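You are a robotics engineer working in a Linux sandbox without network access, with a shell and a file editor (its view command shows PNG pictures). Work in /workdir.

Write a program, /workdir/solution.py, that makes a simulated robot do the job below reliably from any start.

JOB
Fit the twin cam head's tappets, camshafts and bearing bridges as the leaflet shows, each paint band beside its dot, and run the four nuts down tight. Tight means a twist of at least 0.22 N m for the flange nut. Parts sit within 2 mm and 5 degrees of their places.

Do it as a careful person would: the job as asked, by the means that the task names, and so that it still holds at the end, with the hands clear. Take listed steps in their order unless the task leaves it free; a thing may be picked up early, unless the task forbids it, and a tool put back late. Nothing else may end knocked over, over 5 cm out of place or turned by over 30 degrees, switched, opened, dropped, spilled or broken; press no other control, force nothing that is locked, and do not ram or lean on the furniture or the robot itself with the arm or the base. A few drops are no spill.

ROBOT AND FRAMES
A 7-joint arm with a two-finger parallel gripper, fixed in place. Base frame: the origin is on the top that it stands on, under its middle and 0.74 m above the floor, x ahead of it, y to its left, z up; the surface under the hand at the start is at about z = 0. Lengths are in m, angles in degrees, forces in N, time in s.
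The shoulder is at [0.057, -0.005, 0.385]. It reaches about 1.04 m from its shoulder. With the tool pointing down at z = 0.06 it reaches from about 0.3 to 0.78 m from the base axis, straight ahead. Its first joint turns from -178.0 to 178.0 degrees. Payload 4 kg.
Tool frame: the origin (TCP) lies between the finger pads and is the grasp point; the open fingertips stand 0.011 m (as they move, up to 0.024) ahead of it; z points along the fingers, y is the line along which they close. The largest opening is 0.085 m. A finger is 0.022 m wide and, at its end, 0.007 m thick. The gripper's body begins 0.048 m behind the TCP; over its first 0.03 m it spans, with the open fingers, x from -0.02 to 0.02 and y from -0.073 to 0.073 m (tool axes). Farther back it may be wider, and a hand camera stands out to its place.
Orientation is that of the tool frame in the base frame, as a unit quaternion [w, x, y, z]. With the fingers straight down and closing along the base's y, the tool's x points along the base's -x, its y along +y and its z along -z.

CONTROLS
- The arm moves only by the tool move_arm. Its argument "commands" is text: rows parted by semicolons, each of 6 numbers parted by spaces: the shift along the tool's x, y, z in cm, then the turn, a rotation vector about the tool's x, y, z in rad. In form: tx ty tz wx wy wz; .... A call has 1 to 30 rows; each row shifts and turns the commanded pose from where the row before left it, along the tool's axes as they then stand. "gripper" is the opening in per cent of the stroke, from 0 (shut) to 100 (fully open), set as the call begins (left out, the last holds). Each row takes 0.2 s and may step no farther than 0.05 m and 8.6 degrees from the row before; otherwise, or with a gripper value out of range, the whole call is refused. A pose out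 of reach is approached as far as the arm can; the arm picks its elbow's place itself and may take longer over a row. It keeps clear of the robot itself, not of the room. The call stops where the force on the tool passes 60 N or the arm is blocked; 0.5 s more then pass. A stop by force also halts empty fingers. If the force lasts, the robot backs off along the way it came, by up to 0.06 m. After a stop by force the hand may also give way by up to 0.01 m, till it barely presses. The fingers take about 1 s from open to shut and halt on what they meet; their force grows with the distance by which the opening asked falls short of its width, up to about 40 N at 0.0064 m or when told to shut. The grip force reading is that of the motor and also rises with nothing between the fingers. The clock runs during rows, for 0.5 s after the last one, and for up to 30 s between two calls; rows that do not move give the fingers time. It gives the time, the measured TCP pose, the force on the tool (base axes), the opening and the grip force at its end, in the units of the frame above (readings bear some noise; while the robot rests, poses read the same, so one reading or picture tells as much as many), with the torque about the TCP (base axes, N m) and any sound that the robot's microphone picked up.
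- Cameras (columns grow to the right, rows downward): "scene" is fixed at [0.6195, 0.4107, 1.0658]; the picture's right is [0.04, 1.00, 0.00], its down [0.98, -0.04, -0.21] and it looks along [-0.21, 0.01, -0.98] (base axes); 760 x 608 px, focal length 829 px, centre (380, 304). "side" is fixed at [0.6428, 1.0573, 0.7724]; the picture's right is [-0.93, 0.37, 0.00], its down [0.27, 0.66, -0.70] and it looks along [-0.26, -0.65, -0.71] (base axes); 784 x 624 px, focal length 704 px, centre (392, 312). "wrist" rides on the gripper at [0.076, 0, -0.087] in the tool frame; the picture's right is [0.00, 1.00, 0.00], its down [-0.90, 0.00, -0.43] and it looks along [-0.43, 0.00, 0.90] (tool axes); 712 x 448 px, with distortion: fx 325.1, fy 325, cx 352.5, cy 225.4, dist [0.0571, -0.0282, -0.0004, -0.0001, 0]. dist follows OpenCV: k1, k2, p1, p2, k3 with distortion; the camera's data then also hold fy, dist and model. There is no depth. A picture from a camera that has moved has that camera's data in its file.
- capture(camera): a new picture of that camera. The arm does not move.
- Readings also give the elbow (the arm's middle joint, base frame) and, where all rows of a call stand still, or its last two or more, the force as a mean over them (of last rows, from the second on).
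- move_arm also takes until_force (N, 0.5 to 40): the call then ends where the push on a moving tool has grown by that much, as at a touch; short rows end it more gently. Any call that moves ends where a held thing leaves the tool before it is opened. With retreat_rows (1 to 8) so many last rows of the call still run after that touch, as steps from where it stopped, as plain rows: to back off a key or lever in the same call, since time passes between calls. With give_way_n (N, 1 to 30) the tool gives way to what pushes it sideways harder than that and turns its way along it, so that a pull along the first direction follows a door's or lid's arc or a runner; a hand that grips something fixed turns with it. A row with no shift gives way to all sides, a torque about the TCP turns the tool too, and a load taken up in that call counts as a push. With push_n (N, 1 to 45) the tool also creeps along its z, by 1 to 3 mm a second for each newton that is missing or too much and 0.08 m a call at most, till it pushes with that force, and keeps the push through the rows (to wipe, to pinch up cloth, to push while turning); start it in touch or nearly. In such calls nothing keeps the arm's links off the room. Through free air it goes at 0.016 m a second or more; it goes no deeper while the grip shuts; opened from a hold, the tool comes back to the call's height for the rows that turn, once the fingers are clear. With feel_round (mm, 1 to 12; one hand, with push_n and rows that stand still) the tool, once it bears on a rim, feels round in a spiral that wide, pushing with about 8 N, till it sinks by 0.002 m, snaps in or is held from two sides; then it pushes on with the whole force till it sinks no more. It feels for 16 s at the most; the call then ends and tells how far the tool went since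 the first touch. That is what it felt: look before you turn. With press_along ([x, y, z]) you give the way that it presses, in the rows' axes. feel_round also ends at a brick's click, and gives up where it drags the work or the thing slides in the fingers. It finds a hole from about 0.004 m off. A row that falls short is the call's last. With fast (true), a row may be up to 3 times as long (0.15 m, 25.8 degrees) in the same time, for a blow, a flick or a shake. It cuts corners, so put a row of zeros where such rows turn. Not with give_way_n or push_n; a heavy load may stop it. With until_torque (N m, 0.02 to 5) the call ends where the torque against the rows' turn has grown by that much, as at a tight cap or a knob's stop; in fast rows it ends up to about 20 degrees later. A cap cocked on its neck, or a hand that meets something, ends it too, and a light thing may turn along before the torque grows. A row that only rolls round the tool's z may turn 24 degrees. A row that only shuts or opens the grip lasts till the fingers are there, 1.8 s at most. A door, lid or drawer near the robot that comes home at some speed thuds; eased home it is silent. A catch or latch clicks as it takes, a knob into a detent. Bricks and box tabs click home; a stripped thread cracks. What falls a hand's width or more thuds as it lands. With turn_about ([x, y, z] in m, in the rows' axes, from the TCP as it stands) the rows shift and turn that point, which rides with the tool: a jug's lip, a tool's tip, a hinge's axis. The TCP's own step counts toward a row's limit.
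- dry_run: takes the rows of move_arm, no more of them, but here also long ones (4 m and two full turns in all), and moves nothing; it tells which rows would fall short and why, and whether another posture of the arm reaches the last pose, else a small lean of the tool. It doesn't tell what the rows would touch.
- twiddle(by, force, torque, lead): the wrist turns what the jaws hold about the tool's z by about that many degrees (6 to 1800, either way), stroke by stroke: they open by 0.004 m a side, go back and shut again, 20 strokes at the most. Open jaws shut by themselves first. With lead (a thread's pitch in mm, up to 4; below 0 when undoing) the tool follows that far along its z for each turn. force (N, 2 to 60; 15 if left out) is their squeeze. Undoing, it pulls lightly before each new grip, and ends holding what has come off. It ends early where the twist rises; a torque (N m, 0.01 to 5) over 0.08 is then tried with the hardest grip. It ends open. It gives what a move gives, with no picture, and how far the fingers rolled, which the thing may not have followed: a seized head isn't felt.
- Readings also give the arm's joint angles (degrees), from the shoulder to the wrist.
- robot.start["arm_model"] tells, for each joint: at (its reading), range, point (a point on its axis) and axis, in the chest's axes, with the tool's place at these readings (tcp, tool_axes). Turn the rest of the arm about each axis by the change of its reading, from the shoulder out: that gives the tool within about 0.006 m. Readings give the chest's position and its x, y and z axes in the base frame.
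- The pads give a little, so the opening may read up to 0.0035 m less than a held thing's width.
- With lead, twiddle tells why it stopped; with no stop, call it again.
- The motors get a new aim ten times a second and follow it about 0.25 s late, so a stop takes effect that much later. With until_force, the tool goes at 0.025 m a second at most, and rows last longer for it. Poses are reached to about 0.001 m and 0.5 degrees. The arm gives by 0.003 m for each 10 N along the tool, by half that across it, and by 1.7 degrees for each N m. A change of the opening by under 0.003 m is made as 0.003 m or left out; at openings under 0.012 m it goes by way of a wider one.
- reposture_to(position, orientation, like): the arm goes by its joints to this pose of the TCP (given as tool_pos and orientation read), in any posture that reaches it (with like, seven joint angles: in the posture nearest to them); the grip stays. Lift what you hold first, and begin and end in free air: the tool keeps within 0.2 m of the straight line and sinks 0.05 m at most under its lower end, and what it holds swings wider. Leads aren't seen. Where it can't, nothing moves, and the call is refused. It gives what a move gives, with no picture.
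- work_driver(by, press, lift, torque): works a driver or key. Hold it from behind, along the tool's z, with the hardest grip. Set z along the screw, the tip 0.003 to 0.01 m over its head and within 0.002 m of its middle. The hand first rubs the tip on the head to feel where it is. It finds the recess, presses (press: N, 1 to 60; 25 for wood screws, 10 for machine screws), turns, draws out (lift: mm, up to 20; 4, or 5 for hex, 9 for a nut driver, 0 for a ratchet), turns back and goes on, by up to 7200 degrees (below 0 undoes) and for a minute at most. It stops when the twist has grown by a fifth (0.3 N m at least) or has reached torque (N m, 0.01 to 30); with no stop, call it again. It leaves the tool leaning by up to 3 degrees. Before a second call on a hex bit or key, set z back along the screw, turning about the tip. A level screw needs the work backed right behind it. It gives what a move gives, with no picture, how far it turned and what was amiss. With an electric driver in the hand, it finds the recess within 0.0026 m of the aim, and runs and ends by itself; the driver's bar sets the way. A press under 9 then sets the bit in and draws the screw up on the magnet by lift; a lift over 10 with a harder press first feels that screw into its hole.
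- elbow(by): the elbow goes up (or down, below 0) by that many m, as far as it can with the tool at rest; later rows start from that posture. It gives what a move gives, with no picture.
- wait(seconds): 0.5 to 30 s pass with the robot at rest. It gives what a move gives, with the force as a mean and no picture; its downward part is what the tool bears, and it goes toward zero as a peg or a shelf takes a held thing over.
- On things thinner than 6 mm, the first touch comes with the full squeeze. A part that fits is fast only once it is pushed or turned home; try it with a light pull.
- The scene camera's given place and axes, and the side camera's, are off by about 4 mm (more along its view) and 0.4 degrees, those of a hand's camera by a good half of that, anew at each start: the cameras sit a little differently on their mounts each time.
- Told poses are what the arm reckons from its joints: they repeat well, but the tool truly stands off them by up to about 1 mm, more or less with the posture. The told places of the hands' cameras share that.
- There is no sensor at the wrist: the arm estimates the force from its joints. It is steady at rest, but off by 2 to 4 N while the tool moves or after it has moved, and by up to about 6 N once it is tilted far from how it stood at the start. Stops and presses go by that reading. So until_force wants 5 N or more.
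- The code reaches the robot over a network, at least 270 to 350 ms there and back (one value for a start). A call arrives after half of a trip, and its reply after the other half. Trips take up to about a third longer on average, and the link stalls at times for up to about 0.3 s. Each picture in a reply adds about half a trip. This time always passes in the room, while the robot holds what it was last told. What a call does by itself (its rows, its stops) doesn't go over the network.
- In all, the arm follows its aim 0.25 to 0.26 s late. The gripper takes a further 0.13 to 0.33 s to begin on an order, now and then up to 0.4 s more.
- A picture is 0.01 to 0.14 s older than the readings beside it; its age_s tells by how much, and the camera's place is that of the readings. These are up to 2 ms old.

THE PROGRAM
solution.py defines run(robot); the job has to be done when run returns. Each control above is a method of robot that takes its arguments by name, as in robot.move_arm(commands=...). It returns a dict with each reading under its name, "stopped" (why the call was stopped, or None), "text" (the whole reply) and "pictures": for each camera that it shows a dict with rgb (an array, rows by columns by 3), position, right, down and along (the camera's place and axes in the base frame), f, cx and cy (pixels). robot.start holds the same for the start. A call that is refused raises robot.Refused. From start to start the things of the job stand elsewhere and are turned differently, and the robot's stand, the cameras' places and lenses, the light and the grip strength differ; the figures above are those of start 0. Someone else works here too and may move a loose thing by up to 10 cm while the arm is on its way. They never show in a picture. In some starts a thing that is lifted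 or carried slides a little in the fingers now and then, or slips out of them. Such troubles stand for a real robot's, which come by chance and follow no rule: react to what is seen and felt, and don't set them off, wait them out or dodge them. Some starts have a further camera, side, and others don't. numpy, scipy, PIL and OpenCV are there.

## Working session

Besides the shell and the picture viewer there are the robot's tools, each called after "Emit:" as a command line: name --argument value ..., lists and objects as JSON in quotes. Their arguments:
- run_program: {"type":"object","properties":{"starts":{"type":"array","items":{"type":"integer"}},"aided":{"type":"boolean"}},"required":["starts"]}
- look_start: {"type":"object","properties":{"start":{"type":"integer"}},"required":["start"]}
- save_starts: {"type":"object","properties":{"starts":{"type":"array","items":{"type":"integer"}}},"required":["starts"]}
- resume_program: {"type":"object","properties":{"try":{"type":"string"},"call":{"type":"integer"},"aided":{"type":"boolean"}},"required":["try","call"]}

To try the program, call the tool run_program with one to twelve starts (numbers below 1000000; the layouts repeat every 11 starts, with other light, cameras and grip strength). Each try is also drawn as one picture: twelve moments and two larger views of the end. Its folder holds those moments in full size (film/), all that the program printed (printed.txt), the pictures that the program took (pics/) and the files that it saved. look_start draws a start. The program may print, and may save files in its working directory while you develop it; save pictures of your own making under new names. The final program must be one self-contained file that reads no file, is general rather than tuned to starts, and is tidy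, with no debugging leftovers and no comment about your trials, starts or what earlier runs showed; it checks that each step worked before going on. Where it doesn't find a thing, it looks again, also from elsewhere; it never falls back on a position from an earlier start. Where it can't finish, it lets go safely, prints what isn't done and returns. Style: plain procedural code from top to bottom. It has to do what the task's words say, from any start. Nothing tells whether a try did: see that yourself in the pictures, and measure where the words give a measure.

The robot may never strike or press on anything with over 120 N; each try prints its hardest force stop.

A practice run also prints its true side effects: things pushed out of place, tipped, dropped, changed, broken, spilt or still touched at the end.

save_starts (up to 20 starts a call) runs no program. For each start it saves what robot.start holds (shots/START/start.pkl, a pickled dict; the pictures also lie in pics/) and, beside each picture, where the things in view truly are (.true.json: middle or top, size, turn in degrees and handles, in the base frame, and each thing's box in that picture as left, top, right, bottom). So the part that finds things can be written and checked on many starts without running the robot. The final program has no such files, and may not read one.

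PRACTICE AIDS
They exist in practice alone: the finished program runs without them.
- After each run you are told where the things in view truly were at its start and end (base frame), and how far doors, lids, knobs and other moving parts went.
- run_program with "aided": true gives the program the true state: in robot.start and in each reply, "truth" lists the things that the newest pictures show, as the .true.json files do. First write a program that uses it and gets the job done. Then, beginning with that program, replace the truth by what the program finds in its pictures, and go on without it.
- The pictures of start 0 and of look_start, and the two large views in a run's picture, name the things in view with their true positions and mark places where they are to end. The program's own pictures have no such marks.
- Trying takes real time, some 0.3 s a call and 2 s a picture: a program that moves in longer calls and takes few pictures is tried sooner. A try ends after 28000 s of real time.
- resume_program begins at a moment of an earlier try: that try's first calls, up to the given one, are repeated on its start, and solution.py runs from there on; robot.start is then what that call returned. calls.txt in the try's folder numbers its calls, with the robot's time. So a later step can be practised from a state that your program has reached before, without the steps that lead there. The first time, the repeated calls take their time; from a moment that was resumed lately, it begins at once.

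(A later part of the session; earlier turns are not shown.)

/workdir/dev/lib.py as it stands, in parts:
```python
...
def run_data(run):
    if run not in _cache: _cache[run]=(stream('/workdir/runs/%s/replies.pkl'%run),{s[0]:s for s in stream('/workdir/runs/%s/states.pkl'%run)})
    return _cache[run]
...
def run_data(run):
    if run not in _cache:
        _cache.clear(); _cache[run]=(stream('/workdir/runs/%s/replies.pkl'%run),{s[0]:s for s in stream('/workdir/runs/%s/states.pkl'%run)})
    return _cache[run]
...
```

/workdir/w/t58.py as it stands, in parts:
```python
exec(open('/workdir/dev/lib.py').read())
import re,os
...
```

```bash
cd /workdir && sed -n 390,770p src/p3.py
```

```text
def free_spots(near):
    """Places on the bare table, those first that leave the hand most room to lean either way."""
    places, room = world.places[::5, ::5].reshape(-1, 3), world.room[::5, ::5].ravel()
    merit = (np.minimum(room, 0.06) + 0.3 * np.minimum(norm(places - world.head[0]), 0.22)
             - 0.3 * np.abs(norm(places - SHOULDER * [1, 1, 0]) - 0.45) - 0.06 * norm(places - near))
    return [places[k] for k in np.argsort(-merit) if room[k] > 0.028][:24]


def on_bare_table(points):
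    columns, rows = ((points - world.places[0, 0])[:, :2] / CELL).round().astype(int).T
    return (np.take(world.room, rows * len(world.room) + columns, mode='clip') > 0.012).all()


def can_go_on(kind, pose, points):
    """Whether the hand could lean over a part that rests like this as its next quarter turn needs."""
    x, _, z = pose[1].T
    side = x if abs(z[2]) > 0.7 or kind == 'bridge' and abs(x[2]) < 0.7 else z
    tools = [attitude(heading(way * side), (-way * 45 * DEG, 0)) for way in (-1, 1)]
    tools = [(middle_of(kind, pose) - 0.018 * axes[:, 2], axes) for axes in tools]
    return any(workable(tool) and room_at(tool, opening(kind), points) > 0.006 and reachable(tool) for tool in tools)


def rest_for(kind, option, points):
    """Where to set down a part that is gripped and turned as the option says: a camshaft on its cradles, or None."""
    shaft = PARTS[kind].shape == 'camshaft'
    if shaft:
        rests = [(world.homes[kind][0], world.homes[kind][1] @ option.stance[1])] if kind in world.homes else []
    else:
        stance = option.stance[0] - middle_of(kind, (0 * UP, option.stance[1])) * [1, 1, 0], option.stance[1]
        rests = [compose(frame, stance) for spot in free_spots(option.pose[0]) for frame in turns_of((spot, EYE), 12)]
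    for rest in rests:
        tool = compose(rest, option.grip)
        if (workable(tool) and room_at(tool, option.width + RELEASE, points) > (0.002 if shaft else 0.008)
                and (shaft or on_bare_table(hull_of(kind, rest)) and (not option.rank or can_go_on(kind, rest, points)))
                and reachable(tool)):
            return rest
    return None


def plan_aside(thing):
    """The cheapest way to set a part down nearer to upright, or where it can be turned so. None if there is none."""
    points = clutter_round(thing)
    rims = [box((centre * [1, 1, 0], axes), *ranges, (TRAY_FLOOR, TRAY_RIM)) for (centre, axes), (x, y, _) in world.pans
            for ranges in [((-x, x), (s * y, s * y)) for s in (-1, 1)] + [((s * x, s * x), (-y, y)) for s in (-1, 1)]]
    rims, own = surface_points(rims), surface_points(part_boxes(thing.kind, thing.pose))
    options, failures = sorted(turning_grips(thing), key=lambda option: option.price), 0
    for least, play, obstacles in ((0.002, 0.012, np.vstack([points, rims])), (0.0005, 0.007, points)):
        for option in options:
            option.gap = option.width + play
            if (workable(option.tool) and room_at(option.tool, option.gap, obstacles) > least
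                    and clearance(option.tool, option.gap, own) > 0 and reachable(option.tool)):
                option.rest = rest_for(thing.kind, option, np.vstack([points, rims]))
                if option.rest:
                    return option
    return None


# ---------------------------------------------------------------- picking and placing

def holding():
    return world.held is not None and arm.gap > world.width - 0.005


def grasp(kind, pose, tool, width):
    """Lower the open jaws over a part and shut them. Tells whether it is in the hand."""
    gap = arm.gap
    if lower_to(tool) < 0.003:
        set_jaws(0)
        if abs(arm.gap - width) < 0.0025:
            world.kind, world.width, world.held = kind, width, compose(inverse(arm.pose), pose)
            return True
        set_jaws(gap)
    world.balked.append(tool)
    return False


def pick(thing, plan):
    """Take an upright thing as planned. Tells whether it is in the hand."""
    kind, pose, cams = thing.kind, plan.take, []
    free = freedom(x=0.005, y=0.005, z=0.0005, yaw=0.05 * (PARTS[kind].shape != 'tappet'))
    if abs(arm.gap - opening(kind)) > 0.002:
        set_jaws(opening(kind))
    if not travel(aloft(compose(pose, plan.grip))):
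        return False
    for height in (0.028 + PARTS[kind].bite, 0.0):
        cams.append(snapshot())
        seen = fit(kind, pose, cams, free, (0.006, 0.003, 0.002, 0.0012))
        if convincing(seen, cams[-1]) and norm(seen.shift[:3]) < 0.008:
            pose = at_height(seen.pose, pose[0][2]) if abs(seen.shift[2]) < 0.002 else seen.pose
        elif not thing.stray:
            return False
        if height and move(raised(compose(pose, plan.grip), height)):
            return False
    return grasp(kind, pose, compose(pose, plan.grip), PARTS[kind].width)


def let_go():
    set_jaws(world.width + RELEASE)
    world.held = None
    move(raised(arm.aim, 0.04))


def set_down(tool):
    """Carry what is held to this pose of the tool and let go where it touches. Tells whether it was carried there."""
    if not travel(aloft(tool)) or not holding():
        return False
    hover_over(tool)
    lower_to(raised(tool, -0.004), 6)
    let_go()
    return True


def set_aside(thing):
    """Move a part that cannot be fitted as it lies. Returns the pose in which it was left, or None."""
    plan = plan_aside(thing)
    if not plan:
        world.balked.append(thing.pose)
        return None
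    set_jaws(plan.gap)
    if not travel(aloft(plan.tool)):
        world.balked.append(plan.tool)
        return None
    hover_over(plan.tool)
    if grasp(thing.kind, plan.pose, plan.tool, plan.width):
        if set_down(compose(plan.rest, inverse(world.held))):
            return compose(plan.rest, (0 * UP, turned([0, -plan.miss, 0])))
        if holding():
            world.balked.append(plan.tool)
            set_down(plan.tool)
    return None


def measure_held(cam):
    """Update where the part sits in the fingers: a little to one side, or lower down if it has slid."""
    pose = compose(cam.tool, world.held)
    slid = ranked(world.kind, [pose], [cam], np.outer(np.arange(0, 0.016, 0.0005), -UP))[0].pose
    for guess, free in ((pose, freedom(x=0.002, y=0.0003, z=0.0005, pitch=0.005)), (slid, freedom(y=0.0003, z=0.002))):
        seen = fit(world.kind, guess, [cam], free, (0.002, 0.0015, 0.0012))
        if seen.count > 14 and seen.share > 0.7 and abs(seen.shift[0]) < 0.0013:
            world.held = compose(inverse(cam.tool), seen.pose)
            return


def tool_for(put):
    return compose(compose(world.head, put), inverse(world.held))


def insert(plan):
    """Lower the held part into its place on the head. Tells whether it went far enough to be let go."""
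    part = PARTS[world.kind]
    for _ in range(3):
        if not travel(aloft(tool_for(plan.put))) or not holding():
            return False
        cam = snapshot()
        measure_held(cam)
        if not track_head(cam):
            if find_head():
                continue
            return False
        if move(raised(tool_for(plan.put), part.entry + 0.016)) or not holding():
            return False
        if not track_head(snapshot()):
            continue
        seat = tool_for(plan.put)
        goal = at_height(seat, compose(plan.put, plan.grip)[0][2] + part.short)
        lower_to(raised(seat, part.entry + 0.005), 8)
        for push in (lambda: lower_to(goal, 8), lambda: lower_to(goal, 18), lambda: feel_in(goal)):
            if not holding():
                return False
            if push() < part.slack + max(seat[0][2] - goal[0][2], 0):
                return True
    return False


def height_over(kind, place):
    """How far a part stands above its place on the head, or None if it does not show there."""
    cam = snapshot()
    world.fitted.append((kind, place))
    track_head(cam)
    world.fitted.pop()
    seen = fit(kind, compose(world.head, place), [cam], freedom(x=0.0003, y=0.0003, z=0.005), (0.006, 0.003, 0.002, 0.0012))
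    return seen.shift[2] if seen.count > 15 and seen.share > 0.55 else None


def press(kind, plan):
    """Press on a part's place with the shut fingers. Returns how far above that place they meet something."""
    top, axes = compose(world.head, compose(plan.put, (0 * UP, plan.grip[1])))
    tips = corners_of(finger_boxes((0 * UP, axes), 0))
    tips = tips[tips[:, 2] < tips[:, 2].min() + 0.001].mean(0)
    tool = top + PARTS[kind].width / 2 * UP * (PARTS[kind].shape == 'camshaft') - tips, axes
    set_jaws(0)
    if not travel(aloft(tool)):
        return None
    hover_over(tool)
    over = lower_to(raised(tool, -0.008), 16) - 0.008
    move(raised(arm.aim, 0.04))
    return over


def seated(kind, plan):
    """Whether the part is seen at its place, or else felt there once it has been pressed down."""
    for measure in (lambda: height_over(kind, plan.put), lambda: press(kind, plan)):
        over = measure()
        if over is not None and -0.003 < over < 0.0016:
            return True
    return False


# ---------------------------------------------------------------- the nuts

def find_nut(guess):
    """Where the nut stands on its stud and how its flats are turned, or None."""
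    cam = snapshot()
    turns = [spun(guess, yaw * DEG) for yaw in range(0, 60, 6)]
    guess = ranked('nut', turns, [cam], grid_of((0.009, 0.009, 0), (0.0005, 0.0005, 1)))[0].pose
    seen = fit('nut', guess, [cam], freedom(x=0.002, y=0.002, yaw=0.2), (0.0015, 0.0012, 0.001))
    return seen.pose if seen.count > 20 and seen.share > 0.6 and looks_like('nut', seen.pose, cam) else None


def find_nut_again(place, height):
    """Find the head anew, which may have been dragged along, and look for the nut on its stud."""
    if not find_head():
        return None
    tool = grip_on(at_height(compose(world.head, place), height))
    travel(aloft(tool))
    move(raised(tool, 0.012))
    return find_nut(at_height(compose(world.head, place), height))


def grip_on(nut):
    """The tool's pose on two flats of the nut, with the wrist wound back for a stroke."""
    yaw = yaw_and_lean(arm.aim[1])[0] + ROLL - wrist_roll()
    yaw -= (yaw - heading(nut[1][:, 0])) % (60 * DEG)
    return nut[0] + UP * (tip_length(PARTS['nut'].width) - PARTS['nut'].bite), attitude(yaw)


def on_flats():
    return abs(arm.gap - 0.0129) < 0.0009


def stroke():
    """Turn the gripped nut as far as the wrist goes. Tells whether it resisted till its corners spread the jaws."""
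    if roll_by(-ROLL - wrist_roll(), -0.001, until_torque=0.22):
        for _ in range(10):
            if on_flats() and wrist_roll() > -ROLL - 10 * DEG:
                roll_by(-4 * DEG, 0)
    return not on_flats() and arm.gap > PARTS['nut'].width


def run_down(place):
    """Turn the nut down its stud, stroke by stroke, and tighten it. Tells whether it is tight; None if it is not there."""
    nut, deeper, tight = compose(world.head, place), 0.0, False
    set_jaws(opening('nut'))
    for _ in range(20):
        roll_by(roll_of(grip_on(nut)) - wrist_roll(), 0.005)
        nut = find_nut(nut) or find_nut_again(place, nut[0][2])
        if nut is None:
            return None
        move(raised(grip_on(nut), -deeper))
        set_jaws(0)
        if on_flats():
            before = wrist_roll()
            tight = stroke()
            angle = wrist_roll() - before
            nut = spun(at_height(nut, max(nut[0][2] + PITCH * angle / (2 * np.pi), NUT_TOP)), angle)
        if not tight and not on_flats():
            deeper += 0.0008 if arm.gap < PARTS['nut'].width else -0.0008
        set_jaws(opening('nut'))
        if tight:
            break
    move(raised(arm.aim, 0.035))
    return tight


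# ---------------------------------------------------------------- the job

def steps():
    """The leaflet's steps: each part and its place on the head."""
    sides = ('inlet', CAM_LINE), ('exhaust', -CAM_LINE)
    for side, y in sides:
        for x in BORES:
            yield side + ' tappet', (vec(x, y, TAPPET_TOP), EYE)
    for side, y in sides:
        yield side + ' camshaft', (vec(0, y, SADDLE), EYE)
    for x in (-PEDESTAL, PEDESTAL):
        yield 'bridge', (vec(x, 0, BRIDGE_TOP), spin(90 * DEG))
    for x in (-PEDESTAL, PEDESTAL):
        for y in (-STUD_LINE, STUD_LINE):
            yield 'nut', (vec(x, y, STUD_TOP - LEAD_IN + NUT_HEIGHT), EYE)


def next_part(kind):
    """Of the loose parts of this kind, one that has given least trouble: a stray first, else the nearest to the head."""
    return min(loose(kind), key=lambda thing: (sum(norm(tool[0] - thing.pose[0]) < 0.035 for tool in world.balked) // 2,
                                               not thing.stray, norm(thing.pose[0] - world.head[0])))


def deliver(kind, plan):
    """Fit the held part, or take it back if it will not go in. Tells whether that worked; None if the part is astray."""
    tool = arm.pose
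    if insert(plan):
        let_go()
    elif holding():
        world.balked.append(tool)
        set_down(tool)
    world.held = None
    if norm((arm.pose[0] - compose(world.head, plan.put)[0])[:2]) > 0.03:
        return None
    return run_down(plan.put) if kind == 'nut' else seated(kind, plan) or None


def fit_part(kind, place):
    """Fetch a part of this kind and fit it at its place. Tells whether that worked."""
    if not loose(kind):
        find_part(kind, world.trays[PARTS[kind].tray])
    for _ in range(14):
        if not loose(kind):
            break
        thing = next_part(kind)
        forget(thing)
        near, plan = middle_of(kind, thing.pose), upright(thing) and plan_for(thing, place)
        if plan and pick(thing, plan):
            done = deliver(kind, plan)
            if done is not None:
                world.fitted.append((kind, at_height(plan.put, NUT_TOP) if kind == 'nut' else plan.put))
                return done
            near = arm.pose[0]
        elif not plan and world.places is not None:
            rest = set_aside(thing)
            if rest and inspect(kind, middle_of(kind, rest), rest):
                continue
            near = middle_of(kind, rest) if rest else arm.pose[0] if world.held else near
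        world.held = None
        find_part(kind, near * [1, 1, 0])
    return False


def do_job():
    if not learn_camera():
        return
    find_trays()
    plan_tour()
    shape = None
    while world.todo:
        kind, place = world.todo[0]
        if PARTS[kind].shape != shape:
            shape, world.before = PARTS[kind].shape, survey(world.tour)
        if not fit_part(kind, place):
            return
        world.todo.pop(0)


def run(robot):
    arm.robot, arm.bias = robot, np.zeros(3)
    take_reading(robot.start)
    camera = told_pose(robot.start['pictures']['wrist'])
    arm.camera = CAMERA, arm.pose[1].T @ camera[1]
    arm.bias = arm.pose[0] - compose(camera, inverse(arm.camera))[0]
    take_reading(robot.start)
    reset_aim()
    vars(world).update(todo=list(steps()), head=None, fitted=[], loose=[], driver=[], trays={}, pans=[], homes={},
                       tour=[], before=[], balked=[], easel=np.zeros((0, 3)), places=None, room=None,
                       kind=None, width=0.0, held=None, mount=(np.zeros(3), EYE), balance=np.ones(3, np.float32))
    try:
        do_job()
    except robot.Refused as refusal:
        print('The robot refused a call: %s' % refusal)
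    if holding():
        lower_to(at_height(arm.aim, 0.02))
        let_go()
    move(at_height(arm.aim, 0.25))
    for kind, place in world.todo:
        print('Not done: the %s at x = %.0f mm, y = %.0f mm on the head.' % (kind, *1000 * place[0][:2]))
```

```bash
cd /workdir && for f in dev/build.py dev/ed.py dev/tail.py dev/x_truth.py dev/x_slip.py dev/o_mix.py dev/o_tap.py dev/sm.sh dev/lib.py w/insp.py w/sus.py w/t60.py; do echo "=== $f"; cat $f; done; ls runs* 2>/dev/null | head; ls; df -h /workdir | tail -1
```

```text
=== dev/build.py
import sys,re
src=''.join(open('/workdir/src/%s.py'%f).read() for f in ('p1','p2','p3'))
def dev_source(extra=''):
    names=set(re.findall(r'^def (\w+)',src,re.M))
    enter=[n for n in 'learn_camera find_head survey find_part fit_part pick insert run_down suspects inspect set_aside set_down seated press find_nut_again'.split() if n in names]
    exit_=[n for n in 'fit parts_in plan_for head_in calibrate height_over find_nut lower_to feel_in lying_at right_way_round at_rest plan_aside hollowness'.split() if n in names]
    return src+'\nTRACE_ENTER=%r\nTRACE_EXIT=%r\n'%(enter,exit_)+open('/workdir/dev/tail.py').read()+extra
if __name__=='__main__':
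    if sys.argv[1:]==['final']: out=src
    else: out=dev_source(''.join('\n'+open(f).read() for f in sys.argv[1:]))
    compile(out,'solution','exec'); open('/workdir/solution.py','w').write(out); print(len(out.split('\n')),'lines')
=== dev/ed.py
import re
def sub(f,a,b,n=1):
    p=open('/workdir/src/%s.py'%f).read(); assert p.count(a)>=1,(f,a); assert n is None or p.count(a)==n,(p.count(a),a)
    open('/workdir/src/%s.py'%f,'w').write(p.replace(a,b))
def setdef(f,name,text):
    """replace a top-level def (text may hold several, or be empty)"""
    p=open('/workdir/src/%s.py'%f).read(); a=re.search(r'^def %s\('%name,p,re.M).start(); m=re.compile(r'\n\n\n(?=\S)').search(p,a)
    rest=p[m.end():] if m else ''
    t=text.strip('\n'); p=p[:a]+(t+('\n\n\n' if rest else '\n') if t else '')+rest
    open('/workdir/src/%s.py'%f,'w').write(p.rstrip('\n')+'\n')
=== dev/tail.py


# ================================================================ development only
import pickle, time, traceback, warnings, sys
warnings.simplefilter('ignore')
np.set_printoptions(precision=1, suppress=True, linewidth=220)
DEV = SimpleNamespace(log=None, n=0, pic=0, clock=0, depth=0, replay=False)
def log(*a):
    print('  ' * DEV.depth + ' '.join(str(x) for x in a), file=DEV.log, flush=True)
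def show(v):
    if isinstance(v, tuple) and len(v) == 2 and isinstance(v[1], np.ndarray) and v[1].shape == (3, 3):
        if -0.999999 < v[1][2, 2] < -0.55:
            y, l = yaw_and_lean(v[1]); return '<%s y%.1f l%s>' % (v[0] * 1000, y / DEG, l / DEG)
        if v[1][2, 2] < 0.9999: return '<%s y%.1f tilt%.0f to%.0f>' % (v[0] * 1000, heading(v[1][:, 0]) / DEG, tilt_of(v[1]) / DEG, heading(v[1][:, 2]) / DEG)
        return '<%s y%.1f>' % (v[0] * 1000, heading(v[1][:, 0]) / DEG)
    if isinstance(v, SimpleNamespace):
        if hasattr(v, 'share'):
            return '{%s %s n%d s%.2f m%.2f d%s %s}' % (v.kind, show(v.pose), v.count, v.share, v.match, v.shift[:3] * 1000, v.shift[3:] / DEG)
        if hasattr(v, 'image'): return 'pic%s' % getattr(v, 'n', '?')
        return '{' + ' '.join('%s=%s' % (k, show(x)) for k, x in vars(v).items()) + '}'
    if isinstance(v, np.ndarray): return str(v * 1000)
    if isinstance(v, (float, np.floating)): return '%.4g' % v
    if isinstance(v, dict): return '..'
    if isinstance(v, list): return '[' + ' '.join(show(x) for x in v[:4]) + ']'
    return str(v)
class Spy:
    def __init__(self, robot):
        self.robot = robot; self.start = robot.start; self.Refused = robot.Refused
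        self.f = open('replies.pkl', 'wb') if not DEV.replay else None
        self.keep('start', {}, robot.start)
    def keep(self, name, kw, r):
        if self.f:
            q = dict(r); q['pictures'] = {k: dict(p, rgb=cv2.imencode('.png', p['rgb'], [cv2.IMWRITE_PNG_COMPRESSION, 1])[1]) for k, p in (r.get('pictures') or {}).items()}
            pickle.dump((name, kw, q), self.f); self.f.flush()
    def __getattr__(self, name):
        def call(**kw):
            r = getattr(self.robot, name)(**kw); DEV.n += 1
            self.keep(name, kw, r)
            if name == 'dry_run':
                if 'every row is in reach' not in r['text']: log('#%d dry' % DEV.n, r['text'][:90].replace('\n', ' '))
                return r
            if name == 'capture': DEV.pic += 1
            else: DEV.clock = r['clock']; DEV.last = r
            return r
        return call
_follow = follow
def follow(poses, **kw):
    out = _follow(poses, **kw); r = DEV.last
    skip = ('chest', 'elbow', 'orientation', 'joint', 'clock', 'tool_pos', 'wrist_force', 'torque', 'finger_gap', 'gripper_force', 'mean force')
    log('#%d t%.1f %dr %s e%s F%s T%.2f g%.1f/%.0f j7 %.0f' % (DEV.n, r['clock'], len(poses), show(arm.pose), (arm.pose[0] - poses[-1][0]) * 1000, arm.force, arm.twist, arm.gap * 1000, r['gripper_force'], arm.last_joint / DEG),
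        ' '.join('%s=%s' % (k, show(v)) for k, v in kw.items() if k != 'touching'), ' ; '.join(l[:110] for l in r['text'].split('\n') if not l.startswith(skip)))
    return out
_snapshot = snapshot
def snapshot(name='wrist'):
    before = arm.pose
    cam = _snapshot(name); cam.n = DEV.n
    log('#%d pic %s settle%s e%s' % (DEV.n, name, (arm.pose[0] - before[0]) * 1000, (arm.pose[0] - arm.aim[0]) * 1000))
    if not DEV.replay:
        pickle.dump((DEV.n, {k: ([c.n for c in v] if k == 'before' else v) for k, v in vars(world).items()}, {k: v for k, v in vars(arm).items() if k != 'robot'}), DEV.states); DEV.states.flush()
    return cam
def traced(name, enter=True):
    f = globals()[name]
    def g(*a, **kw):
        caller = sys._getframe(1).f_code.co_name
        if name == 'fit' and caller in ('<listcomp>', 'parts_in', 'head_in', 'pulled_in'): return f(*a, **kw)
        if enter: log('>', name, *[show(x) for x in a]); DEV.depth += 1
        try: out = f(*a, **kw)
        finally: DEV.depth -= enter
        if name in ('parts_in', 'driver_in') and not out: return out
        log('<', name, caller if name == 'fit' else '', show(out))
        return out
    globals()[name] = g
for _n in TRACE_ENTER: traced(_n)
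for _n in TRACE_EXIT: traced(_n, False)
_run = run
def run(robot):
    DEV.log = DEV.log or open('log.txt', 'w'); t0 = time.time()
    if not DEV.replay: DEV.states = open('states.pkl', 'wb')
    try:
        _run(Spy(robot))
    except Exception:
        log(traceback.format_exc()); print(traceback.format_exc()[-600:])
    log('END mount', world.mount[0] * 1000, turn_of(world.mount[1]) / DEG * 10, 'balance', world.balance * 100)
    print('robot time %.0f, calls %d, pics %d, real %.0f' % (DEV.clock, DEV.n, DEV.pic, time.time() - t0))
=== dev/x_truth.py
# practice: let go of parts on the way, then leave the rest to the program
def truth_near(kind, p, r=0.12):
    truth = DEV.truth if hasattr(DEV, 'truth') else []
    truth = truth['things'] if isinstance(truth, dict) else truth
    name = {'nut': 'flange nut', 'bridge': 'bearing bridge'}.get(kind, kind)
    ts = sorted([t for t in truth if t['name'] == name], key=lambda t: norm(vec(*t['centre']) - p))
    return ' '.join('%s y%.0f tilt%d' % (vec(*t['centre']) * 1000, t['yaw'], t.get('tilt', -1)) for t in ts[:1])
_keep = Spy.keep
def keep(self, name, kw, r):
    if name == 'capture' and 'truth' in r: DEV.truth = r['truth']
    _keep(self, name, kw, r)
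Spy.keep = keep
_inspect2 = inspect
def inspect(kind, spot, expected=None):
    ok = _inspect2(kind, spot, expected)
    got = world.loose[-1].pose if ok else None
    log('INSPECT', kind, '#%d' % DEV.n, 'got', ok and '%s tilt%.0f' % (middle_of(kind, got) * 1000, tilt_of(got[1]) / DEG), 'truth', truth_near(kind, spot))
    return ok
=== dev/x_slip.py
# practice: let go of parts on the way, then leave the rest to the program
def truth_near(kind, p, r=0.12):
    truth = DEV.truth if hasattr(DEV, 'truth') else []
    truth = truth['things'] if isinstance(truth, dict) else truth
    name = {'nut': 'flange nut', 'bridge': 'bearing bridge'}.get(kind, kind)
    ts = sorted([t for t in truth if t['name'] == name], key=lambda t: norm(vec(*t['centre']) - p))
    return ' '.join('%s y%.0f tilt%d' % (vec(*t['centre']) * 1000, t['yaw'], t.get('tilt', -1)) for t in ts[:1])
_keep = Spy.keep
def keep(self, name, kw, r):
    if name == 'capture' and 'truth' in r: DEV.truth = r['truth']
    _keep(self, name, kw, r)
Spy.keep = keep
_inspect2 = inspect
def inspect(kind, spot, expected=None):
    ok = _inspect2(kind, spot, expected)
    got = world.loose[-1].pose if ok else None
    log('INSPECT', kind, '#%d' % DEV.n, 'got', ok and '%s tilt%.0f' % (middle_of(kind, got) * 1000, tilt_of(got[1]) / DEG), 'truth', truth_near(kind, spot))
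    return ok
_insert2 = insert
def insert(plan):
    if DEV.drop:
        DEV.drop = False; rng = DEV.rng
        a, b = aloft(arm.aim), aloft(tool_for(plan.put))
        yaw, lean = yaw_and_lean(a[1])
        new = lean + vec(rng.uniform(-25, 25), rng.uniform(-25, 25)) * DEG * (0.3 if 'cam' in world.kind else 1)
        p = a[0] + rng.uniform(0.05, 1.0) * (b[0] - a[0])
        travel(drawn_in((p, attitude(yaw, new))))
        set_jaws(0.05); log('DROP', world.kind, show(p)); world.held = None
        move((arm.aim[0], attitude(yaw, lean)))
        return False
    return _insert2(plan)
def do_job():
    DEV.rng = np.random.default_rng(SEED + int(arm.robot.start['pictures']['scene']['rgb'].sum()) % 100000)
    learn_camera(); find_trays(); plan_tour()
    todo = list(world.todo); shape = None
    for k, drop in ORDER:
        kind, place = todo[k]
        if PARTS[kind].shape != shape:
            shape, world.before = PARTS[kind].shape, survey(world.tour)
        DEV.drop = drop
        ok = fit_part(kind, place)
        log('RESULT', kind, ok, 'left', len(loose(kind)), 'of', wanted(kind)); print(kind, ok, len(loose(kind)), end='; ')
        world.todo = [t for t in world.todo if t is not todo[k]]
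    world.todo.clear()
=== dev/o_mix.py
SEED = 2; ORDER = [(0, True), (8, True), (9, False), (10, True), (11, False), (12, True), (13, True)]
def run_down(place):
    move(raised(arm.aim, 0.02)); return True
=== dev/o_tap.py
SEED = 1; ORDER = [(0, True), (4, True), (1, True), (5, True)]
=== dev/sm.sh
#!/bin/bash
# summary of recovery logs
for r in "$@"; do echo "== $r"; grep -E "DROP|INSPECT|RESULT|< hollowness|< plan_aside|< suspects|< press|Error|Traceback|< seated False" runs/$r/log.txt | sed -E 's/^ +//; s/pose=.*tool=/tool=/; s/stance=.*gap=/gap=/' | cut -c1-${W:-210}; done
=== dev/lib.py
import pickle, glob, json, time
for f in ('p1','p2','p3'): exec(compile(open('/workdir/src/%s.py'%f).read(),f,'exec'))
np.set_printoptions(precision=4, suppress=True, linewidth=200)
def load(f): return pickle.load(open(f,'rb'))
arm.bias=np.zeros(3); world.mount=(np.zeros(3),np.eye(3)); world.balance=np.ones(3,np.float32); world.fitted=[]; world.held=None; world.pans=[]; world.balked=[]; world.homes={}; world.easel=np.zeros((0,3))
def truth_of(s):
    T={}
    for f in glob.glob(f'/workdir/shots/{s}/pics/*.true.json'):
        for t in json.load(open(f))['things']: T[(t['name'],tuple(t['centre']))]=t
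    return list(T.values())
def draw(cam,things,name=None,sc=2):
    im=np.nan_to_num(cam.image,nan=128).clip(0,255).astype(np.uint8)[:,:,::-1]; im=cv2.resize(im,None,fx=sc,fy=sc,interpolation=cv2.INTER_CUBIC)
    for k,pose in things:
        for u,v in project(cam,outline_of(k,pose,cam)[:,0]): cv2.circle(im,(int(round((u+.5)*sc-.5)),int(round((v+.5)*sc-.5))),1,(0,255,255),-1)
    if name: cv2.imwrite(name,im)
    return im
def cam_from(f,gap=None):
    p=load(f); arm.pose=(p['p'],p['R']); arm.gap=p.get('gap',0.0852) if gap is None else gap
    return camera_of(p,True)
def stream(f):
    out=[]
    with open(f,'rb') as h:
        while True:
            try: out.append(pickle.load(h))
            except EOFError: return out
import warnings; warnings.simplefilter('ignore')
_cache={}
def run_data(run):
    if run not in _cache: _cache[run]=(stream('/workdir/runs/%s/replies.pkl'%run),{s[0]:s for s in stream('/workdir/runs/%s/states.pkl'%run)})
    return _cache[run]
def decoded(p): return dict(p,rgb=cv2.imdecode(p['rgb'],cv2.IMREAD_COLOR))
def at(run,n):
    """restore world/arm as at picture n and return its cam"""
    R,S=run_data(run); vars(world).update(S[n][1]); vars(arm).update(S[n][2])
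    name,p=list(R[n][2]['pictures'].items())[0]
    return camera_of(decoded(p),name=='wrist')
def raw(run,n): return list(map(decoded,run_data(run)[0][n][2]['pictures'].values()))[0]['rgb']
def sheet(ims,cols,name='/workdir/w/a.png'):
    H=max(i.shape[0] for i in ims);W=max(i.shape[1] for i in ims)
    ims=[cv2.copyMakeBorder(i,0,H-i.shape[0],0,W-i.shape[1],0) for i in ims]
    while len(ims)%cols: ims.append(np.zeros_like(ims[0]))
    cv2.imwrite(name,np.vstack([np.hstack(ims[k:k+cols]) for k in range(0,len(ims),cols)]))
def sh(t): return '{%s %s y%.1f n%d s%.2f m%.2f d%s %s}'%(t.kind,(t.pose[0]*1000).round(1),heading(t.pose[1][:,0])/DEG,t.count,t.share,t.match,(t.shift[:3]*1000).round(1),(t.shift[3:]/DEG).round(1))
def stream(f):
    out=[]
    with open(f,'rb') as h:
        while True:
            try: out.append(pickle.load(h))
            except EOFError: return out
def run_data(run):
    if run not in _cache:
        _cache.clear(); _cache[run]=(stream('/workdir/runs/%s/replies.pkl'%run),{s[0]:s for s in stream('/workdir/runs/%s/states.pkl'%run)})
    return _cache[run]
def truth_at(run,n):
    t=run_data(run)[0][n][2].get('truth',[]); return t['things'] if isinstance(t,dict) else t
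=== w/insp.py
exec(open('/workdir/w/drops.py').read())
def inspections(*runs):
    out=[]
    for run in runs:
        cur=None
        for l in open('/workdir/runs/%s/log.txt'%run):
            m=re.search(r'> inspect (.*?) \[(.*?)\]',l)
            if m: cur=SimpleNamespace(run=run,kind=m.group(1),spot=vec(*m.group(2).split())/1000,pics=[],expected='<' in l[m.end():])
            m=re.search(r'#(\d+) pic wrist',l)
            if m and cur: cur.pics.append(int(m.group(1)))
            m=re.search(r'INSPECT .*? #(\d+) got (.*) truth ?(?:\[(.*?)\] y(\S+) tilt(\S+))?',l)
            if m:
                cur.n=int(m.group(1)); cur.got=m.group(2); cur.c=vec(*m.group(3).split())/1000 if m.group(3) else None
                cur.tilt=int(m.group(5)) if m.group(3) else None; cur.yaw=float(m.group(4)) if m.group(3) else None
                cur.real=cur.c is not None and norm(cur.c-cur.spot)<0.03
                out.append(cur); cur=None
    return out
def cams_of(i):
    cams=[at(i.run,n) for n in i.pics]
    if not cams: return []
    boxes=loose_boxes()+head_boxes(); ring=around(i.spot+0.004*UP,0.005,6)
    return [without(c,[b for b in boxes if hidden(eye_of(c)[0],ring,[b]).any()]) for c in cams]
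def label(im,t): cv2.putText(im,t,(2,12),0,.42,(0,255,255),1); return im
=== w/sus.py
exec(open('/workdir/w/insp.py').read())
def searches(*runs):
    out=[]
    for run in runs:
        pics=[]; cur=None; second=False; since=None
        for l in open('/workdir/runs/%s/log.txt'%run):
            if '> find_part' in l: count=0
            if '> survey' in l: pics=[]; ins=True; count=globals().get('_c',0)
            m=re.search(r'#(\d+) pic wrist',l)
            if m:
                if cur: cur.after=int(m.group(1)); out.append(cur); cur=None
                pics.append(int(m.group(1)))
            if '< survey' in l: tour=list(pics)
            if '> find_part' in l: first=True
            m=re.search(r'> suspects (.*?) \[pic.*\] \[(.*?)\]',l)
            if m: cur=SimpleNamespace(run=run,kind=m.group(1),near=vec(*m.group(2).split())/1000,pics=tour,first=first); first=False
    return out
def tour_cams(s):
    cams=[at(s.run,n) for n in s.pics]
    if s.first:
        before=list(world.before)
        for c,b in zip(cams,before): c.before=at(s.run,b)
    at(s.run,s.after); return cams
=== w/t60.py
exec(open('/workdir/w/insp.py').read())
import sys
ims=[]
for a in sys.argv[3:]:
    run,n=a.split('#'); run='021_start'+run if '_' not in run else run
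    i=[i for i in inspections(run) if i.n==int(n)][0]
    cams=cams_of(i); t0=time.time()
    best=lying_at(i.kind,i.spot,cams,attitudes(i.kind))
    print(a,i.kind,len(cams),'spot',(i.spot*1000).round(),'truth',i.c*1000,i.tilt,'got',(middle_of(i.kind,best.pose)*1000).round(1),round(tilt_of(best.pose[1])/DEG),'s%.2f e%.2f h%.2f'%(best.score,best.edges,best.hue),'%.1fs'%(time.time()-t0))
    for f in (lambda c:crop(c,i.c,float(sys.argv[1]),int(sys.argv[2])),lambda c:draw_whole(c,i.kind,best.pose,i.c,float(sys.argv[1]),int(sys.argv[2]))):
        row=[f(c) for c in cams]; row+=[np.zeros_like(row[0])]*(4-len(row)); label(row[0],a); ims+=row
sheet(ims,8)
002_start2
003_start0
004_start0
005_start0
006_start0
007_start0
008_start0
009_start0
010_start11
011_start0
dev
pics
runs
shots
solution.py
src
start0
w
/dev/vda        252G  9.4G   72G  12% /
```

```bash
cd /workdir && cp -r src w/src_v22 && cat > w/t61.py <<'E'
exec(open('/workdir/dev/lib.py').read())
import collections,re
R,S=run_data('021_start2')
c=collections.Counter(); ex={}
for n,(name,kw,r) in enumerate(R):
    if name=='dry_run':
        k=re.sub(r'[-\d.]+','N',r['text'])[:260]; c[k]+=1; ex.setdefault(k,(n,r['text']))
for k,v in c.most_common(8): print(v,ex[k],'\n')
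print(R[ex[c.most_common(1)[0][0]][0]][2].keys())
E
python3 w/t61.py; ls runs | tail -30 | tr '\n' ' '; grep -n "plan_for" runs/021_start2/log.txt | cut -c1-260 | head -20
```

```text
2800 (1009, "would fall short: row 3 (row 3: the arm would meet the robot's body; short by 0.086 m and 0.0 degrees; no clear posture reaches the last pose from here; it does with the tool turned by [-30.0, 4.0, 0.0] degrees about the base axes)") 

1871 (25, 'every row is in reach') 

847 (1019, "would fall short: row 3 (row 3: the arm would meet the robot's body; short by 0.086 m and 0.0 degrees; no clear posture reaches the last pose from here)") 

283 (1057, "would fall short: row 2, 3 (row 2: the arm would meet the robot's body; short by 0.008 m and 1.0 degrees; no clear posture reaches the last pose from here)") 

193 (1931, 'would fall short: row 3, 4, 5 (row 3: joint 4 at its end (1 is at the shoulder); short by 0.051 m and 23.0 degrees; no clear posture reaches the last pose from here; it does with the tool turned by [4.0, 29.0, 5.0] degrees about the base axes)') 

99 (2261, 'would fall short: row 2, 3, 4, 6 (row 2: joint 4 at its end (1 is at the shoulder); short by 0.002 m and 12.0 degrees; no clear posture reaches the last pose from here; it does with the tool turned by [-29.0, 4.0, 8.0] degrees about the base axes)') 

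78 (2881, "would fall short: row 4, 5, 6 (row 4: the arm would meet the robot's body; short by 0.002 m and 5.0 degrees; no clear posture reaches the last pose from here)") 

63 (2319, 'would fall short: row 2, 3, 4, 5, 6 (row 2: joint 4 at its end (1 is at the shoulder); short by 0.004 m and 21.0 degrees; no clear posture reaches the last pose from here)') 

dict_keys(['stopped', 'text', 'would fall short', 'truth', 'pictures'])
017_start23 017_start24 017_start25 017_start26 017_start27 017_start28 017_start29 017_start30 017_start31 018_start0 018_start1 018_start2 018_start3 018_start4 018_start5 018_start6 018_start7 018_start8 018_start9 019_start10 019_start27 019_start30 019_start31 020_start0 020_start2 020_start9 021_start0 021_start2 021_start4 021_start9 49:  < plan_for  {grip=<[0.  0.  6.3] y0.0 tilt180 to0> take=<[591.  245.9  29. ] y0.0> put=<[-75.  28.  70.] y0.0>}
240:  < plan_for  {grip=<[0.  0.  6.3] y0.0 tilt180 to0> take=<[639.9 257.2  29. ] y0.0> put=<[-75.  28.  70.] y0.0>}
363:  < plan_for  {grip=<[0.  0.  6.3] y0.0 tilt180 to0> take=<[639.9 256.9  29. ] y156.0> put=<[-75.  28.  70.] y0.0>}
486:  < plan_for  {grip=<[0.  0.  6.3] y0.0 tilt180 to0> take=<[688.5 268.5  29. ] y150.0> put=<[-75.  28.  70.] y0.0>}
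609:  < plan_for  {grip=<[0.  0.  6.3] y0.0 tilt180 to0> take=<[688.6 267.9  29. ] y96.1> put=<[-75.  28.  70.] y0.0>}
732:  < plan_for  {grip=<[2.4 0.  7.3] y0.0 l[-6.  0.]> take=<[737. 280.  29.] y150.0> put=<[-75.  28.  70.] y0.0>}
855:  < plan_for  {grip=<[2.4 0.  7.3] y0.0 l[-6.  0.]> take=<[737.  279.6  29. ] y-177.2> put=<[-75.  28.  70.] y0.0>}
978:  < plan_for  {grip=<[-1.2  0.   6.8] y0.0 l[3. 0.]> take=<[736.7 281.   29. ] y18.2> put=<[-75.  28.  70.] y180.0>}
1101:  < plan_for  {grip=<[-2.4  0.   7.3] y0.0 l[6. 0.]> take=<[736.8 281.   29. ] y-27.2> put=<[-75.  28.  70.] y180.0>}
1227:  < plan_for  {grip=<[0.  0.  6.3] y0.0 tilt180 to0> take=<[639.3 256.   29. ] y120.0> put=<[-75.  28.  70.] y0.0>}
1350:  < plan_for  {grip=<[0.  0.  6.3] y0.0 tilt180 to0> take=<[639.9 256.5  29. ] y66.0> put=<[-75.  28.  70.] y0.0>}
1473:  < plan_for  {grip=<[0.  0.  6.3] y0.0 tilt180 to0> take=<[687.7 267.7  29. ] y180.0> put=<[-75.  28.  70.] y0.0>}
1596:  < plan_for  {grip=<[0.  0.  6.3] y0.0 tilt180 to0> take=<[687.3 267.6  29. ] y66.0> put=<[-75.  28.  70.] y0.0>}
1719:  < plan_for  {grip=<[0.  0.  6.3] y0.0 tilt180 to0> take=<[687.6 267.4  29. ] y35.9> put=<[-75.  28.  70.] y0.0>}
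2090:  < plan_for  None
2936:  < plan_for  None
4144:  < plan_for  None
5102:  < plan_for  {grip=<[ 8.  -4.5  8.9] y180.0 l[  0. -27.]> take=<[ 44.  263.1  36. ] y172.2> put=<[ 0. 28. 86.] y0.0>}
5419:  < plan_for  None
6163:  < plan_for  None
```

```bash
cd /workdir && cat > w/t61.py <<'E'
exec(open('/workdir/dev/lib.py').read())
import collections,re
R,S=run_data('021_start2')
print(R[1009][1]); print(R[1009][2]['would fall short'])
for n in range(1005,1030): print(n,R[n][0],R[n][2]['text'][:170].replace('\n',' '))
print(R[0][2].keys()); print(R[0][2]['arm_model'])
E
python3 w/t61.py; sed -n 2085,2095p runs/021_start2/log.txt | cut -c1-220; grep -n "fit_part" runs/021_start2/log.txt | cut -c1-200
```

```text
{'commands': '3.264451 30.486746 4.138051 0.000438 0.000451 -0.736155; -18.053328 24.785264 4.121870 0.000420 0.000135 -0.736155; -0.000000 0.000000 13.922821 0.000000 -0.000000 0.000000'}
row 3 (row 3: the arm would meet the robot's body; short by 0.086 m and 0.0 degrees; no clear posture reaches the last pose from here; it does with the tool turned by [-30.0, 4.0, 0.0] degrees about the base axes)
1005 capture taken
1006 move_arm clock: 2866.6 tool_pos: [0.6472, 0.3071, 0.2513] orientation: [0.0, -0.695, 0.719, 0.001] wrist_force: [-0.2, 0.3, 0.1] torque: [-0.28, 0.13, 0.01] finger_gap: 0.0848 gri
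1007 capture taken
1008 dry_run every row is in reach
1009 dry_run would fall short: row 3 (row 3: the arm would meet the robot's body; short by 0.086 m and 0.0 degrees; no clear posture reaches the last pose from here; it does with the 
1010 dry_run every row is in reach
1011 dry_run would fall short: row 3 (row 3: the arm would meet the robot's body; short by 0.085 m and 0.0 degrees; no clear posture reaches the last pose from here; it does with the 
1012 dry_run every row is in reach
1013 dry_run would fall short: row 3 (row 3: the arm would meet the robot's body; short by 0.082 m and 0.0 degrees; no clear posture reaches the last pose from here; it does with the 
1014 dry_run every row is in reach
1015 dry_run would fall short: row 3 (row 3: the arm would meet the robot's body; short by 0.087 m and 0.0 degrees; no clear posture reaches the last pose from here; it does with the 
1016 dry_run every row is in reach
1017 dry_run would fall short: row 3 (row 3: the arm would meet the robot's body; short by 0.082 m and 0.0 degrees; no clear posture reaches the last pose from here; it does with the 
1018 dry_run every row is in reach
1019 dry_run would fall short: row 3 (row 3: the arm would meet the robot's body; short by 0.086 m and 0.0 degrees; no clear posture reaches the last pose from here)
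1020 dry_run every row is in reach
1021 dry_run would fall short: row 3 (row 3: the arm would meet the robot's body; short by 0.083 m and 0.0 degrees; no clear posture reaches the last pose from here; it does with the 
1022 dry_run every row is in reach
1023 dry_run would fall short: row 3 (row 3: the arm would meet the robot's body; short by 0.079 m and 0.0 degrees; no clear posture reaches the last pose from here; it does with the 
1024 dry_run every row is in reach
1025 dry_run would fall short: row 3 (row 3: the arm would meet the robot's body; short by 0.086 m and 0.0 degrees; no clear posture reaches the last pose from here)
1026 dry_run every row is in reach
1027 dry_run would fall short: row 5 (row 5: the arm would meet the robot's body; short by 0.086 m and 0.0 degrees; no clear posture reaches the last pose from here; it does with the 
1028 dry_run every row is in reach
1029 dry_run would fall short: row 3 (row 3: the arm would meet the robot's body; short by 0.079 m and 0.0 degrees; no clear posture reaches the last pose from here; it does with the 
dict_keys(['stopped', 'text', 'clock', 'tool_pos', 'orientation', 'wrist_force', 'torque', 'finger_gap', 'gripper_force', 'joint angles', 'elbow', 'chest position', 'chest axes', 'truth', 'pictures', 'arm_model'])
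{'at': [30.45, 28.0, -10.27, 79.44, 5.04, 72.98, 139.01], 'range': [[-175.0, 175.0], [-126.0, 126.0], [-175.0, 175.0], [2.0, 145.0], [-175.0, 175.0], [-117.0, 117.0], [-175.0, 175.0]], 'point': [[0.06, 0.0, -0.1283], [0.0627, -0.0046, 0.0], [0.1511, 0.0399, 0.1858], [0.2322, 0.0949, 0.3721], [0.3786, 0.2306, 0.3117], [0.4549, 0.2972, 0.2807], [0.4549, 0.2973, 0.1132]], 'axis': [[0.0, 0.0, 1.0], [-0.5068, 0.8621, 0.0], [-0.4047, -0.2379, -0.8829], [-0.6344, 0.7685, 0.0837], [-0.7216, -0.6276, 0.2924], [-0.6563, 0.7545, -0.0002], [-0.0005, -0.0001, 1.0]], 'slides': [False, False, False, False, False, False, False], 'tcp': [0.4549, 0.2974, -0.0288], 'tool_axes': [[-1.0, -0.0005, -0.0005], [-0.0005, 1.0, 0.0001], [0.0005, 0.0001, -1.0]]}
  #1435 dry would fall short: row 5 (row 5: the arm would meet the robot's body; short by 0.065 m and 
  #1437 dry would fall short: row 5 (row 5: the arm would meet the robot's body; short by 0.081 m and 
  #1439 dry would fall short: row 5 (row 5: the arm would meet the robot's body; short by 0.074 m and 
  #1441 dry would fall short: row 5 (row 5: the arm would meet the robot's body; short by 0.08 m and 0
  #1443 dry would fall short: row 5 (row 5: the arm would meet the robot's body; short by 0.077 m and 
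  < plan_for  None
  > set_aside {inlet camshaft <[ 44.2 263.2  32. ] y172.2> n184 s0.98 m0.56 d[ 0.1 -0.9 -0. ] [-0.   0.   0.2]}
    #1444 dry would fall short: row 5 (row 5: the arm would meet the robot's body; short by 0.081 m and 
    #1445 dry would fall short: row 3 (row 3: the arm would meet the robot's body; short by 0.081 m and 
    #1446 dry would fall short: row 5 (row 5: the arm would meet the robot's body; short by 0.081 m and 
    #1447 dry would fall short: row 5 (row 5: the arm would meet the robot's body; short by 0.081 m and 
48:> fit_part inlet tappet <[-75.  28.  70.] y0.0>
1842:< fit_part  False
1871:> fit_part inlet camshaft <[ 0. 28. 86.] y0.0>
7263:< fit_part  False
7265:> fit_part exhaust camshaft <[  0. -28.  86.] y0.0>
7361:< fit_part  True
7386:> fit_part bridge <[-102.5    0.   104. ] y90.0>
7544:< fit_part  True
7546:> fit_part bridge <[102.5   0.  104. ] y90.0>
7582:< fit_part  True
7605:> fit_part nut <[-102.5  -47.3  120. ] y0.0>
7700:< fit_part  True
7702:> fit_part nut <[-102.5   47.3  120. ] y0.0>
7843:< fit_part  True
```

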